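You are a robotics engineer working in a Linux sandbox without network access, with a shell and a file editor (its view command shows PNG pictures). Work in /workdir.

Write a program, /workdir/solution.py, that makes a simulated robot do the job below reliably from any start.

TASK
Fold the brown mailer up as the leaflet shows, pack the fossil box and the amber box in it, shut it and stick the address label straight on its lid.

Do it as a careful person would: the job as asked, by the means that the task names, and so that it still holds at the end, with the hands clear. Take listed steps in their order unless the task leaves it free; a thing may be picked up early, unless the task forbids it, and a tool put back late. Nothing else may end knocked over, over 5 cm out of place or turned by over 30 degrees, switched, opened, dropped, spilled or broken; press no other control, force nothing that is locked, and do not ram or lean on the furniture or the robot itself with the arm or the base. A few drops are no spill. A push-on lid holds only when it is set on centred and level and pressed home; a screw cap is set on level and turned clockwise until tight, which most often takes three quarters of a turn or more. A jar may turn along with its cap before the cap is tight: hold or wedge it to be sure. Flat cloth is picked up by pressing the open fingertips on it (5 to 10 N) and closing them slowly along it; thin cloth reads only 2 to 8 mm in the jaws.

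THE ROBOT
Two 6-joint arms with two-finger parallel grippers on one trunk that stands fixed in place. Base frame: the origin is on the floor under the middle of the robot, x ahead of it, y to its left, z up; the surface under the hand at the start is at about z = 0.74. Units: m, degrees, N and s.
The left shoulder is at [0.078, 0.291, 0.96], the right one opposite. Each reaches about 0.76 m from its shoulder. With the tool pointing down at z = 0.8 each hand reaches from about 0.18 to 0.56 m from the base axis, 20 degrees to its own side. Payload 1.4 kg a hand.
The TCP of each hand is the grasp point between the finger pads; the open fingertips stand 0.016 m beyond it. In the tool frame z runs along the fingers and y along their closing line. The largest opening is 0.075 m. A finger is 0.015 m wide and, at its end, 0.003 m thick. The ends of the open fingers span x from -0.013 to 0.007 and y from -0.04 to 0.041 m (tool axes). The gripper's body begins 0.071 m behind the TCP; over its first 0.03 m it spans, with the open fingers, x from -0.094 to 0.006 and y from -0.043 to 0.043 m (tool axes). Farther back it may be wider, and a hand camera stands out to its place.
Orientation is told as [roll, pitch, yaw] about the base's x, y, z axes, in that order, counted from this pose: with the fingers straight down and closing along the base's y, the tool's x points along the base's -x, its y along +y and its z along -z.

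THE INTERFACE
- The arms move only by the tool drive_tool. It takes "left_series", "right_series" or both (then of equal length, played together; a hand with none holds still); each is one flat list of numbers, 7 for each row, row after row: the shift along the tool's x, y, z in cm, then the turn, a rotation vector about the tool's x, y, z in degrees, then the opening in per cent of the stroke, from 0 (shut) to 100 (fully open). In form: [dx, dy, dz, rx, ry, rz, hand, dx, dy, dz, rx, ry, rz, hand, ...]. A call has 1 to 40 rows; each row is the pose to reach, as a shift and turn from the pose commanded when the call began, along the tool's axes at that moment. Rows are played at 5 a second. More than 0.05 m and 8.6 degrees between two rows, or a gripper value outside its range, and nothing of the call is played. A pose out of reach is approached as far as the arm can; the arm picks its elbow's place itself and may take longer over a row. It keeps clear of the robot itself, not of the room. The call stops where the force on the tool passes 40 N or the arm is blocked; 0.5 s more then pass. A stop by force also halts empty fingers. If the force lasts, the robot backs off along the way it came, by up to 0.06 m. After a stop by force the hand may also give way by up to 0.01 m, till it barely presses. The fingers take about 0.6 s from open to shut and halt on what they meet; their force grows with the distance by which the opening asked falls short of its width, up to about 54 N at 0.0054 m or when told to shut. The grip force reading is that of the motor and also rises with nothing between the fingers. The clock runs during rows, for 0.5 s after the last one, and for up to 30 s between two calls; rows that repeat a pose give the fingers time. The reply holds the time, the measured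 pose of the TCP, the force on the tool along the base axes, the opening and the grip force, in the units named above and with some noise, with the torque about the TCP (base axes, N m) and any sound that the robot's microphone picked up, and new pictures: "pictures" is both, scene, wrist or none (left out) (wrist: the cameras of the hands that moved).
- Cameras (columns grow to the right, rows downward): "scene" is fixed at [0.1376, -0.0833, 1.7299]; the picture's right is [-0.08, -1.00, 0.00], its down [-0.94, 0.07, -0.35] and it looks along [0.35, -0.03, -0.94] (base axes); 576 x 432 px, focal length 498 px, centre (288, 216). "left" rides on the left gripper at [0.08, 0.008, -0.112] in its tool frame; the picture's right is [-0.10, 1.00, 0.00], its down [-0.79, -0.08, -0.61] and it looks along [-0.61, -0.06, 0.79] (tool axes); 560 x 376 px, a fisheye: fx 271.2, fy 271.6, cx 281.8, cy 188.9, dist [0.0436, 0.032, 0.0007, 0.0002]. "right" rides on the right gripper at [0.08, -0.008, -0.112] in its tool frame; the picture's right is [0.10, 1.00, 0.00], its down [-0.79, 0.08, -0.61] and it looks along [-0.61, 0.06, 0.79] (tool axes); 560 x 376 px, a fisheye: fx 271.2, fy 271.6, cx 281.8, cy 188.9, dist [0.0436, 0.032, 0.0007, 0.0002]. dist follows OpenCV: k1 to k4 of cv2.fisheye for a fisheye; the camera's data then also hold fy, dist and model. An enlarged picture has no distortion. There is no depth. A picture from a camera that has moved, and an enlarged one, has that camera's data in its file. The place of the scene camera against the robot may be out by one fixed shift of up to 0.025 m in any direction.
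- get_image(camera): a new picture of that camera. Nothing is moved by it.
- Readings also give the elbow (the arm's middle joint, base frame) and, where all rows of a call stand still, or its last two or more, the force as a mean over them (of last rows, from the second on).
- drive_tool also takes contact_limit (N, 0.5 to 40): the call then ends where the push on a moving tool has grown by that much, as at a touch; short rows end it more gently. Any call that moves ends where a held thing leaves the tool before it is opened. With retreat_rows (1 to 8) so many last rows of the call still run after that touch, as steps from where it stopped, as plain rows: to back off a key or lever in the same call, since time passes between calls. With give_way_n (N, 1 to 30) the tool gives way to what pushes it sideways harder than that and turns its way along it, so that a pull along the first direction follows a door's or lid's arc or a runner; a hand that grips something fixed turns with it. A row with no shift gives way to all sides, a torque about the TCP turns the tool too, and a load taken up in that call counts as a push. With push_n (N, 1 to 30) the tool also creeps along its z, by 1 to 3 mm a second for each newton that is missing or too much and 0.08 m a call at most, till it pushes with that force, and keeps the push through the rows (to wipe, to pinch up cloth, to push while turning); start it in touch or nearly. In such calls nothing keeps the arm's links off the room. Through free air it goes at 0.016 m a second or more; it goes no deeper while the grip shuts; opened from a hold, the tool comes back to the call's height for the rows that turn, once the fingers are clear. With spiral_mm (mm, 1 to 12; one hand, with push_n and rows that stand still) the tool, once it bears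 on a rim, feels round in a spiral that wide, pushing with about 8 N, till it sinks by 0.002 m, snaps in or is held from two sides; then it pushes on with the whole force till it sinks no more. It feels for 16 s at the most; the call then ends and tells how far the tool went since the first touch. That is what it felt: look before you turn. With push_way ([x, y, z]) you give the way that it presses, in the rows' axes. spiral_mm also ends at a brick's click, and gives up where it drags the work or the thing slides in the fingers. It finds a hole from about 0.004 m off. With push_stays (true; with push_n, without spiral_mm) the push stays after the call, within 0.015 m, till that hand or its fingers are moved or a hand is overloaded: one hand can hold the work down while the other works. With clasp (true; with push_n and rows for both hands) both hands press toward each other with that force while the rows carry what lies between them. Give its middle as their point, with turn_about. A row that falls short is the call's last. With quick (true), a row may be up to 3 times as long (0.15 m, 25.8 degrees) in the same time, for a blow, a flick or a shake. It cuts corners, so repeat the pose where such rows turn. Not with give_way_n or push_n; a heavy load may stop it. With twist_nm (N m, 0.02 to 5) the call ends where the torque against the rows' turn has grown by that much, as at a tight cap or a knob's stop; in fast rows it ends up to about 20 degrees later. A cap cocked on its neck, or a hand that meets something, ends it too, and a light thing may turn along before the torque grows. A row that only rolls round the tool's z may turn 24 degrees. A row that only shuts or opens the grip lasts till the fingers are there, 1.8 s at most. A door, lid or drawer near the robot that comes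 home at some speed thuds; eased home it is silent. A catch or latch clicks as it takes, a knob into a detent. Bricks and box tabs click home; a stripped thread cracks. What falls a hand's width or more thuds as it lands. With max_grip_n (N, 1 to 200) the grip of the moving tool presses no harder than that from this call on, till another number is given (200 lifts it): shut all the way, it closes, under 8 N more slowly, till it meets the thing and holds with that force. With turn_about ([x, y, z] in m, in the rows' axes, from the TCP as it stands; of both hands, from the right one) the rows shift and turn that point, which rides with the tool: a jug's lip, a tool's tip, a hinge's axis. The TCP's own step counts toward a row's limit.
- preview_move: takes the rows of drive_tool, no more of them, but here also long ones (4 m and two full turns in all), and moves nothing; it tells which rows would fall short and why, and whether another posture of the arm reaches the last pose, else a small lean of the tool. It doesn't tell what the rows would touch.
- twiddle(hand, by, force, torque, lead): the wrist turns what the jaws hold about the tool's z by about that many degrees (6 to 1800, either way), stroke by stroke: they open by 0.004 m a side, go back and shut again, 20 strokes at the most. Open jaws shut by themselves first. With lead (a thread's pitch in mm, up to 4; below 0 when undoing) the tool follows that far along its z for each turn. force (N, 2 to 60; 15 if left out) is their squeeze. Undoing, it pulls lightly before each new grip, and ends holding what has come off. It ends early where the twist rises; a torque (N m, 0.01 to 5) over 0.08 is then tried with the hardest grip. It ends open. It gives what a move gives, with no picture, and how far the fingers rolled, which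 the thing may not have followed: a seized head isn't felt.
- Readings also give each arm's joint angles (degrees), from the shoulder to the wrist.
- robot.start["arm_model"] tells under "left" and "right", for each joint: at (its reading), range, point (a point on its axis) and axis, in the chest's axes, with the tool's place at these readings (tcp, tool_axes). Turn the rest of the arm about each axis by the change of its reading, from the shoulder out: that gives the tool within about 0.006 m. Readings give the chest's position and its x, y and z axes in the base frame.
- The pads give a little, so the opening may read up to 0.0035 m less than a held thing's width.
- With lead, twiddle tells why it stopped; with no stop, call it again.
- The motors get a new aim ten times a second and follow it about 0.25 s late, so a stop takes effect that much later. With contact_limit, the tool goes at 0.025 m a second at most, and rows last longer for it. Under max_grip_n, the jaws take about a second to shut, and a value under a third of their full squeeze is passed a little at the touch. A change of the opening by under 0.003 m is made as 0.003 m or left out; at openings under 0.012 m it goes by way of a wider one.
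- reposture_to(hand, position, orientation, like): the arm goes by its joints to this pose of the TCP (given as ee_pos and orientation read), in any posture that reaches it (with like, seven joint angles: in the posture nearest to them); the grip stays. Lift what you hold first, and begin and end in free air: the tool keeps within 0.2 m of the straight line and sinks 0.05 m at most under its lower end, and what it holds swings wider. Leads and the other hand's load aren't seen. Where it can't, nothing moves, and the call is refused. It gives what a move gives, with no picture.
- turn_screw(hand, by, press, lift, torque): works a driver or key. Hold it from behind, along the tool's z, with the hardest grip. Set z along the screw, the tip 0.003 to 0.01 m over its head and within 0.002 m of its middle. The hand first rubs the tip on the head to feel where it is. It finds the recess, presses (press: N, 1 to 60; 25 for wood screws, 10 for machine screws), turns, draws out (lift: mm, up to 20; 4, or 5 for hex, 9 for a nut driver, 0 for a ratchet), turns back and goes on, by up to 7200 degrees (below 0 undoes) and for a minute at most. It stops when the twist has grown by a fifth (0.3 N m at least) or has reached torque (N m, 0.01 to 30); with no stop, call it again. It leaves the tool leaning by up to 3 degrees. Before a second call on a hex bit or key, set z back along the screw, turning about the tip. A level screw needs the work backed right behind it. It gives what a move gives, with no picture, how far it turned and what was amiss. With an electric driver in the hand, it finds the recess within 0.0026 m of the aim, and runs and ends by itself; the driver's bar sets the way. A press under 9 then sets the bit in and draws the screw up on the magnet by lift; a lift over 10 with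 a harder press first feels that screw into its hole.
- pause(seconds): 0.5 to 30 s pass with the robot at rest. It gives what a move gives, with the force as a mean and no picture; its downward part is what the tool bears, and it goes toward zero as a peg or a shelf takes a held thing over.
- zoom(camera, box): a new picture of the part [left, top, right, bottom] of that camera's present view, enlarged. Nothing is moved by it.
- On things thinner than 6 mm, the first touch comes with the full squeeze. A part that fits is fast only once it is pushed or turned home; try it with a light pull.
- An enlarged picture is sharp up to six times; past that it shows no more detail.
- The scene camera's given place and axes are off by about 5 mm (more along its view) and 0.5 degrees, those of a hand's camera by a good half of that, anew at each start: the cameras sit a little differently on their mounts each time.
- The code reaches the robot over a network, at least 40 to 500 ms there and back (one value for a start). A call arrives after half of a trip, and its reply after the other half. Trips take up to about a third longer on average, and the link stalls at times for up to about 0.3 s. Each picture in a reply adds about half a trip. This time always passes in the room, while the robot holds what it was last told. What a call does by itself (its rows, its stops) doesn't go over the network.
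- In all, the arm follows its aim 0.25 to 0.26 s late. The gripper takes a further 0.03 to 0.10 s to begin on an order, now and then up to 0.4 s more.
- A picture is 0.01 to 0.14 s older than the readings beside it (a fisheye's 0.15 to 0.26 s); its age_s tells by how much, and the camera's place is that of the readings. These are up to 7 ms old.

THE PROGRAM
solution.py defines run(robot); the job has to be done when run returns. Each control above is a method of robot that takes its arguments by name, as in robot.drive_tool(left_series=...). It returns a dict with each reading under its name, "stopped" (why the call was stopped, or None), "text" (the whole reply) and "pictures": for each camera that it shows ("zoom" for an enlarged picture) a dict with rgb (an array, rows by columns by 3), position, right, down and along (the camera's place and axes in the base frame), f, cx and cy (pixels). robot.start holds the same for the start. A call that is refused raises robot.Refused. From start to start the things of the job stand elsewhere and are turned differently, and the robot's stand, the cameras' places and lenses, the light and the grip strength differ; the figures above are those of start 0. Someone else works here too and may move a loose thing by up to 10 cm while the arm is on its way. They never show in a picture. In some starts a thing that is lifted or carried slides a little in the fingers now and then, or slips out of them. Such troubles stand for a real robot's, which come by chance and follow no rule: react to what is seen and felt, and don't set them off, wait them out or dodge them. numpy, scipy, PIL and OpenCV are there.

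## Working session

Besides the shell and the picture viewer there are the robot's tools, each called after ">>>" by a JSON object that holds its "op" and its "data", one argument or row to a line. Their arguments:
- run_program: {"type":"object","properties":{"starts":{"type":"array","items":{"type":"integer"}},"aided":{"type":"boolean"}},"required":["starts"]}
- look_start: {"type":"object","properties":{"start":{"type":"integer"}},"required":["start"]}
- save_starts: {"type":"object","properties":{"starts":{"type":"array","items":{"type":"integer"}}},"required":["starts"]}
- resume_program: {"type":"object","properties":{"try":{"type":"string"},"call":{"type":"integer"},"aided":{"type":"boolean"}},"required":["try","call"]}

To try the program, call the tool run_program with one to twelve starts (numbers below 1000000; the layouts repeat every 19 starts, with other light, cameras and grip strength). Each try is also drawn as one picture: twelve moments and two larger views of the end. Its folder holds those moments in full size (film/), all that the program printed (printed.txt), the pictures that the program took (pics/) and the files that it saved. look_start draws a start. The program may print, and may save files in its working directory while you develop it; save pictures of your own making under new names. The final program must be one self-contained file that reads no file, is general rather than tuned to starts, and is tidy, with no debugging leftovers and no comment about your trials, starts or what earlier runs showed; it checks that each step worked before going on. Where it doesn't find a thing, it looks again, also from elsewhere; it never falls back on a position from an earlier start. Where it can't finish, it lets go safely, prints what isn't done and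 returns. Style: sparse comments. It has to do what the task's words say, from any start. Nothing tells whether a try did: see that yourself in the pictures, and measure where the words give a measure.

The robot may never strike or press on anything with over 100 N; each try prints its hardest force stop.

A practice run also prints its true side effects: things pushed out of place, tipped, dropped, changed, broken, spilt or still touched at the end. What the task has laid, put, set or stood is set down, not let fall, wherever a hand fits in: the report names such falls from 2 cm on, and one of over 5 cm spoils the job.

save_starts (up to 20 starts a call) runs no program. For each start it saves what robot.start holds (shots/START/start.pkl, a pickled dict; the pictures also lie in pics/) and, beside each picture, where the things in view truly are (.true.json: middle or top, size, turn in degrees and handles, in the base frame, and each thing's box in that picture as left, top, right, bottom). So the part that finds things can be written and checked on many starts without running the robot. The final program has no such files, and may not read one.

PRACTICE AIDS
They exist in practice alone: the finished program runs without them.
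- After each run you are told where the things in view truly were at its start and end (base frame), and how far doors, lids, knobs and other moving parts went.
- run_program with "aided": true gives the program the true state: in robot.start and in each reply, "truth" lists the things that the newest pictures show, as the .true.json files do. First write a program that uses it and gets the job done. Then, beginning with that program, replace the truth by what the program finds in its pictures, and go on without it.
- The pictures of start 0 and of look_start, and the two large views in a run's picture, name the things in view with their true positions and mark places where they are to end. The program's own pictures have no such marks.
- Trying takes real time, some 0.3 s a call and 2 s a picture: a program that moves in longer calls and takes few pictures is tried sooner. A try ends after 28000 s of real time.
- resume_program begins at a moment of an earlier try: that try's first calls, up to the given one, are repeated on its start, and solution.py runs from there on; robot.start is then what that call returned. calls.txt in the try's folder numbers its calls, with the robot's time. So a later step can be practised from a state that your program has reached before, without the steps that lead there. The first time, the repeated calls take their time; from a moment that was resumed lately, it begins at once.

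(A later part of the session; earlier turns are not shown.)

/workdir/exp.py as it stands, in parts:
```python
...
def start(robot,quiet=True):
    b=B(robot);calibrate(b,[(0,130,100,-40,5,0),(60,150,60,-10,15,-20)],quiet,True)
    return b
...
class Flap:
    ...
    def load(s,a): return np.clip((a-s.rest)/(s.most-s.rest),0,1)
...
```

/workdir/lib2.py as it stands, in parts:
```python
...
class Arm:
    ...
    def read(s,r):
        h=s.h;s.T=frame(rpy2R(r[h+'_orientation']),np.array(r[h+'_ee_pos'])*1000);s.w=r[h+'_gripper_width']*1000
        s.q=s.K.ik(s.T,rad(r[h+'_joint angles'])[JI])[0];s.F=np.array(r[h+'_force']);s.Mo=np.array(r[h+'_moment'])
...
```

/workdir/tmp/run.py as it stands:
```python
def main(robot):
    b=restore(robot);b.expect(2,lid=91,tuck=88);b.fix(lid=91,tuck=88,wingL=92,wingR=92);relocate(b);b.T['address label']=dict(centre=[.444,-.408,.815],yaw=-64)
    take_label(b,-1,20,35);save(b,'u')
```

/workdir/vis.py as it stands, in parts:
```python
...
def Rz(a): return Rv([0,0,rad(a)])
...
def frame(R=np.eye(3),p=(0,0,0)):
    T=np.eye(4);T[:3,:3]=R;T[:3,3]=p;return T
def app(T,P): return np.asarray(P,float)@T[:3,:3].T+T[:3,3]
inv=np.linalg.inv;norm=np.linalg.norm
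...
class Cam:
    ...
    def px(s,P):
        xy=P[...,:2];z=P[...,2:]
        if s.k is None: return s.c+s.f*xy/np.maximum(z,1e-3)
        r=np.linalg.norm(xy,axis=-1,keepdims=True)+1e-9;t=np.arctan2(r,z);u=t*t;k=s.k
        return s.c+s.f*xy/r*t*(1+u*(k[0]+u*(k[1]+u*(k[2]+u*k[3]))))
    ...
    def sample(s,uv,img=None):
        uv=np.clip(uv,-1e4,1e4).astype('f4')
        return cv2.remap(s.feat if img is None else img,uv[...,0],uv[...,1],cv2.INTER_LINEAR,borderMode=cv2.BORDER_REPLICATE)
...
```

View /workdir/tmp/a.png

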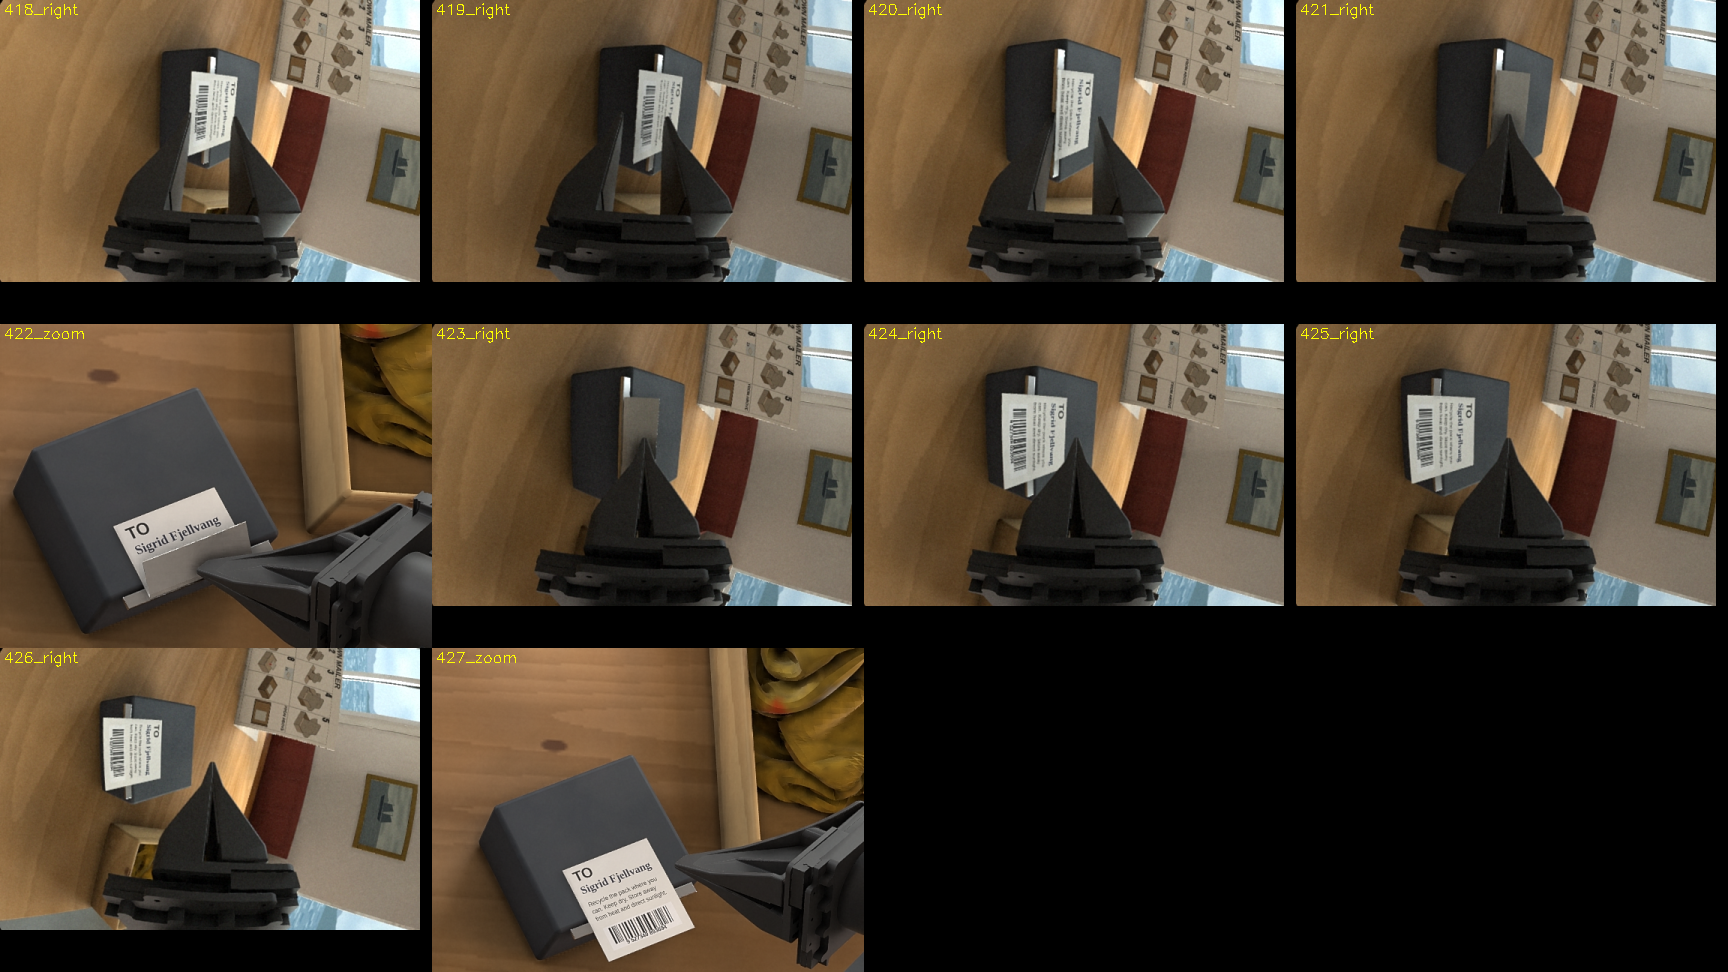

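```bash
cd /workdir
cat > tmp/t3.py <<'E'
exec(open('/workdir/vis.py').read())
import pickle,json
np.set_printoptions(precision=2,suppress=True,linewidth=200)
for k in range(19):
    st=pickle.load(open(f'shots/{k}/start.pkl','rb'));t=json.load(open(f'shots/{k}/pics/000_scene.true.json'));t=t['things'] if isinstance(t,dict) else t
    d={x['name']:x for x in t};c=Cam(st['pictures']['scene']);o=[]
    def col(n,off):
        x=d[n];O=frame(Rz(x['yaw']),np.array(x['centre'])*1000);u=c.px(app(inv(c.T)@O,off));return np.median(c.sample(u[None])[0],0)
    ring=np.array([(a,b,8) for a in(-28,28) for b in(-15,0,15)]+[(a,b,8) for a in(-15,0,15) for b in(-18,18)])
    print(k,col('fossil box',ring),col('amber box',ring),col('address label',ring*[1,1,0]),'card',col('brown mailer',ring*[2,2,0]),'all',np.median(c.feat[100:330,100:480].reshape(-1,3),0))
E
python3 tmp/t3.py
```

```text
0 [0.12 4.13 0.05] [0.11 3.64 0.05] [0.05 4.86 0.01] card [0.43 4.57 0.16] all [0.49 4.57 0.18]
1 [-0.26  4.26 -0.03] [1.19 4.44 0.48] [0.14 4.78 0.05] card [0.6  4.42 0.25] all [0.81 4.46 0.32]
2 [-0.06  3.87 -0.03] [0.98 4.57 0.41] [ 0.02  5.32 -0.02] card [0.43 4.65 0.14] all [0.42 4.6  0.14]
3 [-0.46  4.28 -0.15] [1.04 4.37 0.43] [0.06 5.07 0.02] card [0.5  4.6  0.18] all [0.58 4.59 0.22]
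4 [-0.25  4.25 -0.04] [0.19 3.86 0.11] [0.09 4.95 0.04] card [0.55 4.56 0.21] all [0.28 4.38 0.15]
5 [-0.02  4.46  0.  ] [0.11 3.7  0.05] [0.06 5.43 0.02] card [0.5  4.69 0.18] all [0.26 4.63 0.11]
6 [-0.29  4.19 -0.08] [0.04 3.7  0.  ] [0.05 5.25 0.01] card [0.43 4.59 0.16] all [0.19 4.49 0.07]
7 [-0.43  4.29 -0.16] [1.   4.59 0.41] [0.11 4.61 0.03] card [0.53 4.58 0.2 ] all [0.51 4.5  0.19]
8 [-0.27  4.47 -0.08] [0.9  4.55 0.35] [-0.01  5.24 -0.02] card [0.39 4.65 0.13] all [0.45 4.66 0.16]
9 [-0.04  4.27 -0.01] [0.71 4.54 0.31] [-0.03  5.23 -0.01] card [0.37 4.73 0.14] all [0.4  4.63 0.16]
10 [-0.    5.36 -0.01] [0.06 4.13 0.01] [ 0.01  5.24 -0.01] card [0.46 4.82 0.15] all [0.46 4.66 0.17]
11 [-0.57  4.58 -0.23] [0.89 4.67 0.33] [ 0.02  5.27 -0.02] card [0.39 4.76 0.12] all [0.4  4.75 0.13]
12 [-0.41  4.47 -0.12] [1.3  4.66 0.51] [0.11 5.04 0.03] card [0.54 4.55 0.21] all [0.63 4.54 0.24]
13 [0.16 3.86 0.02] [0.76 4.3  0.27] [0.1  5.16 0.02] card [0.51 4.66 0.17] all [0.53 4.64 0.19]
14 [0.07 5.16 0.03] [0.18 4.78 0.1 ] [0.1  5.05 0.05] card [0.51 4.56 0.2 ] all [0.31 4.5  0.15]
15 [0.07 3.68 0.04] [0.43 4.68 0.21] [0.1  5.32 0.05] card [0.49 4.67 0.22] all [0.54 4.65 0.24]
16 [-0.    5.09 -0.02] [1.17 4.07 0.46] [0.05 5.23 0.01] card [0.5  4.58 0.2 ] all [0.51 4.5  0.2 ]
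17 [ 0.02  3.68 -0.03] [0.11 3.81 0.04] [0.07 5.3  0.01] card [0.45 4.66 0.16] all [0.41 4.58 0.14]
18 [-0.62  4.54 -0.26] [1.05 4.74 0.38] [-0.01  5.28 -0.02] card [0.41 4.83 0.13] all [0.51 4.83 0.16]
```

```bash
cd /workdir; ls; wc -l vis.py core.py exp.py dev.py tmp/run.py
```

```text
core.py
dev.py
dry.py
exp.py
flt.sh
kin.py
last.sh
lib0.py
lib1.py
lib2.py
lib3.py
log.txt
mk.sh
mont.py
pics
runs
shots
show.sh
solution.py
start0
tmp
vis.py
  209 vis.py
  182 core.py
  248 exp.py
   26 dev.py
    3 tmp/run.py
  668 total
```

```bash
cd /workdir; cat vis.py
```

```text
import numpy as np, cv2
from scipy.spatial.transform import Rotation as Rot
rad=np.radians
def Rv(v): return Rot.from_rotvec(v).as_matrix()
def rv(R): return Rot.from_matrix(R).as_rotvec()
def Rz(a): return Rv([0,0,rad(a)])
def unit(v): return v/np.linalg.norm(v,axis=-1,keepdims=True)
def frame(R=np.eye(3),p=(0,0,0)):
    T=np.eye(4);T[:3,:3]=R;T[:3,3]=p;return T
def app(T,P): return np.asarray(P,float)@T[:3,:3].T+T[:3,3]
inv=np.linalg.inv;norm=np.linalg.norm
CARD=2.8
def _panels():
    def sym(h): return h+[(x,-y) for x,y in h[::-1]]
    notch=[(-112.6+10*np.sin(a),10*np.cos(a)) for a in rad([0,30,60,85])]
    ear=[(56,82.4),(56.4,128.4),(60,132.2),(94.8,132.2),(108.5,107),(110.2,82.4)]
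    wing=[(115.5,74.7),(116.5,82),(120,90),(126,98),(135,106.5),(146,114.5),(158.8,122.2),(192.4,122.2),(208.5,74.7)]
    P={'base':(None,0,0,sym([(-54,85.6),(54,85.6)])),
       'front':('base',0,-54,sym([(-54,82.4),(-112.6,82.4)]+notch)),
       'back':('base',0,54,sym([(54,82.4),(112.9,82.4)])),
       'lid':('back',0,112.9,sym([(112.9,74.7),(216,74.7)])),
       'tuck':('lid',0,216,sym([(216,69.3),(250,69.3),(258,66.5),(265,60),(268.4,50)]))}
    for s,k in((1,'L'),(-1,'R')):
        m=lambda pts,sx=1:[(sx*x,s*y) for x,y in pts]
        tab=lambda c:[(c+9.5,207.2),(c+8,209.8),(c-8,209.8),(c-9.5,207.2)]
        P['earF'+k]=('front',1,s*82.4,m(ear,-1));P['earB'+k]=('back',1,s*82.4,m(ear))
        P['wing'+k]=('lid',1,s*74.7,m(wing))
        P['outer'+k]=('base',1,s*85.6,m([(-54,85.6),(-55,90),(-55,144.7),(55,144.7),(55,90),(54,85.6)]))
        P['top'+k]=('outer'+k,1,s*144.7,m([(-51,144.7),(51,144.7),(51,151.5),(-51,151.5)]))
        P['inner'+k]=('top'+k,1,s*151.5,m([(-51,151.5),(51,151.5),(48,207.2)]+tab(28)+tab(-28)+[(-48,207.2)]))
    return P
PANELS=_panels(); NAMES=list(PANELS)
SLOTS=[[(x+a*11.1,y+b*2.15) for a,b in((-1,-1),(1,-1),(1,1),(-1,1))] for x in(-28.2,28.2) for y in(-78.7,78.7)]
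MAP=np.full((1700,1800),-1,np.int16)
def _cell(P): return (np.asarray(P)[...,:2]+[130,225])*4
for i,n in enumerate(NAMES): cv2.fillPoly(MAP,[np.round((_cell(PANELS[n][3])[:,::-1]-.5)*16).astype('i4')],i,shift=4)
for sl in SLOTS: cv2.fillPoly(MAP,[np.round((_cell(sl)[:,::-1]-.5)*16).astype('i4')],-1,shift=4)
def panel_at(P):
    c=np.clip(np.nan_to_num(_cell(P)),0,[1699,1799]).astype(int); return MAP[c[...,0],c[...,1]]
def fold(ang):
    T={}
    for n,(par,ax,at,_) in PANELS.items():
        if par is None: T[n]=np.eye(4);continue
        a=rad(ang.get(n,0))*np.sign(at); c,s=np.cos(a),np.sin(a)
        R=np.eye(3);R[ax,ax]=R[2,2]=c;R[2,ax]=s;R[ax,2]=-s
        p=np.array([0,0,CARD/2]);p[ax]=at
        T[n]=T[par]@frame(R,p-R@p)
    return T
def _edges(step=2.5):
    E=[]
    for i,poly in [(i,PANELS[n][3]) for i,n in enumerate(NAMES)]+[(0,s) for s in SLOTS]:
        poly=np.array(poly,float)
        for a,b in zip(poly,np.roll(poly,-1,0)):
            L=np.linalg.norm(b-a);k=int(round(L/step))
            for t in(np.arange(k)+.5)/max(k,1):
                p=a+(b-a)*t;d=(b-a)/L;n=np.array([d[1],-d[0]])
                if panel_at(p+n*.8)==i:n=-n
                E.append([i,*p,*n,panel_at(p+n*.8),panel_at(p+n*3.2)])
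    return np.array(E)
EDGES=_edges()
def cast(T,eye,dirs,skip=None):
    best=np.full(dirs.shape[:-1],np.inf);who=np.full(best.shape,-1)
    for i,n in enumerate(NAMES):
        Ti=inv(T[n]);o=app(Ti,eye);d=dirs@Ti[:3,:3].T
        t=(CARD/2-o[2])/np.where(abs(d[...,2])<1e-9,1e-9,d[...,2])
        ok=(t>0)&(t<best)&(panel_at(o+t[...,None]*d)==i)
        if skip is not None: ok&=skip!=i
        best=np.where(ok,t,best);who[ok]=i
    return best,who
class Cam:
    def __init__(s,c):
        U,_,V=np.linalg.svd(np.c_[c['right'],c['down'],c['along']])
        s.T=frame(U@V,np.array(c['position'])*1000);s.rgb=c['rgb'];s.raw=c
        s.f=np.array([c['f'],c.get('fy',c['f'])]);s.c=np.array([c['cx'],c['cy']])-.5
        s.k=c.get('dist') if c.get('model')=='fisheye' else None
        L=np.log(cv2.GaussianBlur(s.rgb.astype('f4'),(0,0),.7)+4)
        s.feat=np.dstack([L[...,0]-L[...,2],L.mean(2),L[...,0]-L[...,1]])
        s.grain=np.median(abs(s.feat[2:,:,0]-s.feat[:-2,:,0])*np.exp(s.feat[1:-1,:,1]))
    def evidence(s,a,b,inner,outer,on_card):
        """How much the step from a to b looks like the card's edge."""
        tint=b[...,0]-a[...,0];light=abs(b[...,1]-a[...,1]);noise=s.grain*np.exp(-np.maximum(a[...,1],b[...,1]))
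        g=np.where(on_card,light/.1,np.maximum(tint-1.5*noise,0)/.05+light/.25)-noise/.1
        return g*(inner[...,0]>s.card-.16)*((outer[...,0]>s.card-.16)|(outer[...,1]>inner[...,1]+.3))
    def px(s,P):
        xy=P[...,:2];z=P[...,2:]
        if s.k is None: return s.c+s.f*xy/np.maximum(z,1e-3)
        r=np.linalg.norm(xy,axis=-1,keepdims=True)+1e-9;t=np.arctan2(r,z);u=t*t;k=s.k
        return s.c+s.f*xy/r*t*(1+u*(k[0]+u*(k[1]+u*(k[2]+u*k[3]))))
    def ray(s,uv):
        m=(np.asarray(uv,float)-s.c)/s.f
        if s.k is None: return unit(np.concatenate([m,np.ones_like(m[...,:1])],-1))
        r=np.linalg.norm(m,axis=-1,keepdims=True)+1e-9;t=r.copy();k=s.k
        for _ in range(8):u=t*t;t=r/(1+u*(k[0]+u*(k[1]+u*(k[2]+u*k[3]))))
        return np.concatenate([m/r*np.sin(t),np.cos(t)],-1)
    def sample(s,uv,img=None):
        uv=np.clip(uv,-1e4,1e4).astype('f4')
        return cv2.remap(s.feat if img is None else img,uv[...,0],uv[...,1],cv2.INTER_LINEAR,borderMode=cv2.BORDER_REPLICATE)
    def inside(s,uv,m=2):
        h,w=s.rgb.shape[:2];return (uv[...,0]>m)&(uv[...,0]<w-1-m)&(uv[...,1]>m)&(uv[...,1]<h-1-m)
def twist(x): return frame(Rv(x[3:6]/200),x[:3])
def dot(a,b): return (a*b).sum(-1,keepdims=True)
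HINGES=NAMES[1:]
PARENT=[-1]+[NAMES.index(PANELS[n][0]) for n in HINGES]
def _line(i): return [i]+_line(PARENT[i]) if i>0 else []
OWNER=EDGES[:,0].astype(int);SLOT=(abs(EDGES[:,1])<45)&(abs(abs(EDGES[:,2])-78.7)<3)
CARRIED=np.array([[j in _line(i) for j in range(1,len(NAMES))] for i in OWNER])
CREASE=np.array([i if k>=0 and PARENT[i]==k else k if k>0 and PARENT[k]==i else 0 for i,k in EDGES[:,[0,5]].astype(int)])
class Outline:
    """The mailer's visible edges in one picture; y = camera twist (6) and crease angles."""
    def __init__(s,cam,C0,y,use=True):
        C=twist(y)@C0;eye=inv(C)[:3,3];T=fold(dict(zip(HINGES,y[6:])));TT=np.array([T[n] for n in NAMES]);A=TT[OWNER];up=A[:,:3,2]
        P=A[:,:3,0]*EDGES[:,1:2]+A[:,:3,1]*EDGES[:,2:3]+up*CARD/2+A[:,:3,3];n=A[:,:3,0]*EDGES[:,3:4]+A[:,:3,1]*EDGES[:,4:5]
        view=unit(eye-P);facing=np.sign(dot(view,up));bend=np.clip(np.r_[0,y[6:]][CREASE],0,110)[:,None]
        hollow=(bend>20)&(facing>0);side=np.where((dot(view,n)>0)&~hollow&~SLOT[:,None],-facing,facing)
        P=P+CARD/2*(side*up-hollow*n*np.tan(rad(bend/2)));t=np.cross(n,up);out=np.cross(t,view)
        ok=use&(norm(out,axis=1)>.3)&cam.inside(cam.px(app(C,P)),6)&(app(C,P)[:,2]>20)&((CREASE==0)|(bend[:,0]>20))
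        out=unit(out)*np.sign(dot(out,n+side*up*~hollow));i=np.flatnonzero(ok)
        i=i[np.diff(np.cumsum(np.minimum(norm(cam.px(app(C,P[i]+t[i]*2.5))-cam.px(app(C,P[i])),axis=1)/6,1))//1,prepend=0)>0];dist=norm(P[i]-eye,axis=1)
        depth,who=cast(T,eye,np.stack([P[i],P[i]+out[i]*2.5])-eye,np.stack([OWNER[i],0*i-1]))
        level=(abs(dot(TT[who[1],:3,2],up[i]))[:,0]>.9)&((depth[1]-1)*dist<15)
        keep=(depth[0]>1-3/dist)&((who[1]<0)|~level|SLOT[i]);i=i[keep];s.on_card=(who[1][keep]>=0)|SLOT[i];s.weight=np.where(s.on_card&~SLOT[i],.6,1);s.i=i;s.cam=cam
        Pc=app(C,P[i]);s.uv=cam.px(Pc);s.t=unit(cam.px(app(C,P[i]+t[i]*.5))-s.uv);s.n=s.t[:,::-1]*[1,-1]
        s.n*=np.sign(dot(cam.px(app(C,P[i]+out[i]*.5))-s.uv,s.n));s.P=P[i];s.Pc=Pc;s.C=C;s.T=T
    def jacobian(s,n=None):
        G=np.hstack([dot(s.cam.px(s.Pc+e*.01)-s.uv,s.n if n is None else n)/.01 for e in np.eye(3)]);cols=[]
        for name in HINGES:
            _,ax,at,_=PANELS[name];pivot=np.array([0,0,CARD/2]);pivot[ax]=at
            axis=s.T[name][:3,1-ax]*np.sign(at)*(2*ax-1)*rad(1)
            cols.append(dot(G@s.C[:3,:3],np.cross(axis,s.P-app(s.T[name],pivot))))
        return np.hstack([G,np.cross(s.Pc,G)/200,np.hstack(cols)*CARRIED[s.i]])
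    def match(s,w):
        """Offset of the best edge within w pixels, its strength, and whether the spot is in view."""
        d=np.arange(-w-3,w+3.1,.5);line=s.uv[:,None]+s.n[:,None]*d[:,None]
        f=np.mean([s.cam.sample(line+s.t[:,None]*a) for a in(-2,0,2)],0)
        g=s.cam.evidence(f[:,4:-8],f[:,8:-4],f[:,:-12],f[:,12:],s.on_card[:,None]);d=d[6:-6]
        k=(np.minimum(g,1+g/4)*np.exp(-.5*(d/w)**2)).argmax(1);r=np.arange(len(k));m=np.clip(k,1,len(d)-2)
        a,b,c=g[r,m-1],g[r,m],g[r,m+1]
        return d[m]+.5*np.clip(.5*(a-c)/np.minimum(a-2*b+c,-1e-6),-1,1),b*(k==m),f[:,0,0]>s.cam.card-.18
    def score(s,w):
        if len(s.i)==0:return 0
        off,g,seen=s.match(w);hit=np.clip(2*g-.6,0,1)*np.exp(-.5*(off/w)**2)
        return ((1.3*hit-.3)*s.weight*seen).sum()
def refine(cam,C0,y,y0,W0,widths,use=True):
    for w in widths:
        o=Outline(cam,C0,y,use)
        if len(o.i)<10:return y,0*W0,0
        off,g,_=o.match(w);J=o.jacobian()[g>.5];off=off[g>.5];dy=0*y;sg=max(.5,w/5)
        for _ in range(4):
            r=J@dy-off;W=1/(1+(r/sg)**2)**2/(3*sg)**2;H=J.T@(J*W[:,None])
            dy=dy-np.linalg.solve(H+W0,J.T@(W*r)+W0@(y+dy-y0))
        y=y+dy
    return y,H,int((abs(r)<1).sum())
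RNG=np.random.default_rng(0)
def edge_distances(cam):
    """Distance to the nearest edge of card, for each of 12 directions."""
    h,w=cam.rgb.shape[:2];uv=np.dstack(np.meshgrid(np.arange(w),np.arange(h))).astype('f4');G=[]
    N=np.array([[np.cos(a),np.sin(a)] for a in rad(np.arange(0,360,30))],'f4')
    for n in N[:6]:
        f=np.mean([cam.sample(uv+n[::-1]*np.float32([a,-a])) for a in(-2,0,2)],0);f=[cam.sample(uv+n*k,f) for k in(-1,1,-3,3)]
        G.append([cam.evidence(*f,False),cam.evidence(f[1],f[0],f[3],f[2],False)])
    G=np.concatenate(np.swapaxes(G,0,1));top=G.max(0)*.85
    return np.array([cv2.distanceTransform((~((g>.6)&(g>top)&(g>=cam.sample(uv+n,g))&(g>=cam.sample(uv-n,g)))).astype('u1'),cv2.DIST_L2,3) for g,n in zip(G,N)])
def search(o,D,y0,S,count=2500):
    """A few good poses within the prior, by annealed sampling."""
    Ju,Jv=(o.jacobian(e) for e in np.eye(2));layer=np.round(np.arctan2(o.n[:,1],o.n[:,0])/rad(30)).astype(int)%12
    L=np.linalg.cholesky(S);Ju,Jv=(Ju@L).astype('f4'),(Jv@L).astype('f4');H=(Ju.T@Ju+Jv.T@Jv)/len(Ju);e,V=np.linalg.eigh(H)
    Z=RNG.standard_normal((count,len(y0))).astype('f4')
    for s in np.geomspace(np.clip(e.sum()**.5/2,3,12),1.5,7):
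        u=np.clip(o.uv[:,0]+Z@Ju.T+.5,0,D.shape[2]-1).astype(int);v=np.clip(o.uv[:,1]+Z@Jv.T+.5,0,D.shape[1]-1).astype(int)
        best=Z[np.argsort((Z*Z).sum(1)/2-1/(1+(D[layer,v,u]/s)**2)@o.weight)[:count//25]]
        Z=np.repeat(best,25,0);Z+=RNG.standard_normal(Z.shape)*np.minimum(.5,.5*s/np.sqrt(abs(e)+1e-9))*RNG.random((count,1))@V.T
    return y0+best[[0,1,5,20]]@L.T
def fit_mailer(cam,C0,y0,S):
    W0=inv(S);sd=np.sqrt(np.diag(S));cost=lambda y:(y-y0)@W0@(y-y0)/2
    o=Outline(cam,C0,y0)
    if len(o.i)<10:return y0,0*W0,0
    inner=cam.sample((o.uv-o.n*12)[None])[0,:,0];inner=inner[inner>.2]
    if len(inner)<10:return y0,0*W0,0
    cam.card=np.percentile(inner,35);firm=~(CARRIED&(sd[6:]>4)).any(1);o=Outline(cam,C0,y0,firm)
    starts=[y0]
    if len(o.i)>10:starts+=list(search(o,edge_distances(cam),y0,S))
    y=max((refine(cam,C0,np.where(sd>4*np.r_[[99]*6,[1]*16],y0,y),y0,W0,(6,4,3),firm)[0] for y in starts),key=lambda y:Outline(cam,C0,y,firm).score(2)-cost(y))
    for j in np.flatnonzero(sd[6:]>4):
        reach=abs(Outline(cam,C0,y).jacobian()[:,6+j]);step=np.clip(5/max(np.percentile(reach,97),.1),1,3)
        tries=[y+np.eye(len(y))[6+j]*(a-y[6+j]) for a in np.arange(max(-8,y0[6+j]-3*sd[6+j]),min(175,y0[6+j]+3*sd[6+j]),step)]
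        y=max(tries,key=lambda y:Outline(cam,C0,y).score(4)-cost(y))
    return refine(cam,C0,y,y0,W0,(5,3,2,2))
def draw(cam,C0,y,sc=2):
    im=cv2.resize(cam.rgb[:,:,::-1],None,fx=sc,fy=sc,interpolation=cv2.INTER_CUBIC);o=Outline(cam,C0,y);off,g,_=o.match(2)
    for u,k,hit in zip(o.uv,o.on_card,(g>.5)&(abs(off)<1.5)):
        cv2.circle(im,tuple(np.round((u+.5)*sc-.5).astype(int)),2 if hit else 1,((255,255,0),(0,255,0))[int(k)] if hit else(0,0,255),-1)
    return im
def densify(P,step):
    P=np.asarray(P,float);d=np.r_[0,np.cumsum(np.linalg.norm(np.diff(P,axis=0),axis=1))]
    return np.array([np.interp(np.arange(0,d[-1],step),d,c) for c in P.T]).T
FINGER_OUTLINE=densify([(-22.5,0,-1),(-17.2,0,5.6),(-13.6,0,9.8),(-9,0,14.4),(-6,0,16.2),(2.5,0,16.4),(4,1.2,16),(4,2.1,15.5),(4,5.7,-4)],1)
def camera_place(cam,mount,width):
    rows,rhs=[],[]
    for side in(-1,1):
        at=lambda P:cam.px(app(inv(mount),(np.array(P)+[0,width/2,0])*[1,side,1]))
        uv=at(FINGER_OUTLINE);t=unit(np.gradient(uv,axis=0));n=np.c_[t[:,1],-t[:,0]]*side;shift=np.zeros(2)
        for reach,step in((50,2),(3,.25)):
            g=np.arange(-reach,reach+.1,step);S=shift+np.stack(np.meshgrid(g,g),-1).reshape(-1,1,2)
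            d=cam.sample(uv+S+n*step/2+n)[...,0]-cam.sample(uv+S-n*step/2-n)[...,0]
            score=np.tanh(d/.3).mean(1);shift=S[score.argmax(),0]
        d=mount[:3,:3]@cam.ray(at([4,1.2,16])+shift);A=np.eye(3)-np.outer(d,d)
        rows.append(A);rhs.append(A@[4,side*(width/2+1.2),16])
    A,y=np.vstack(rows),np.concatenate(rhs);o=np.linalg.lstsq(A,y,rcond=None)[0]
    return o,np.abs(A@o-y).max(),score.max()
```

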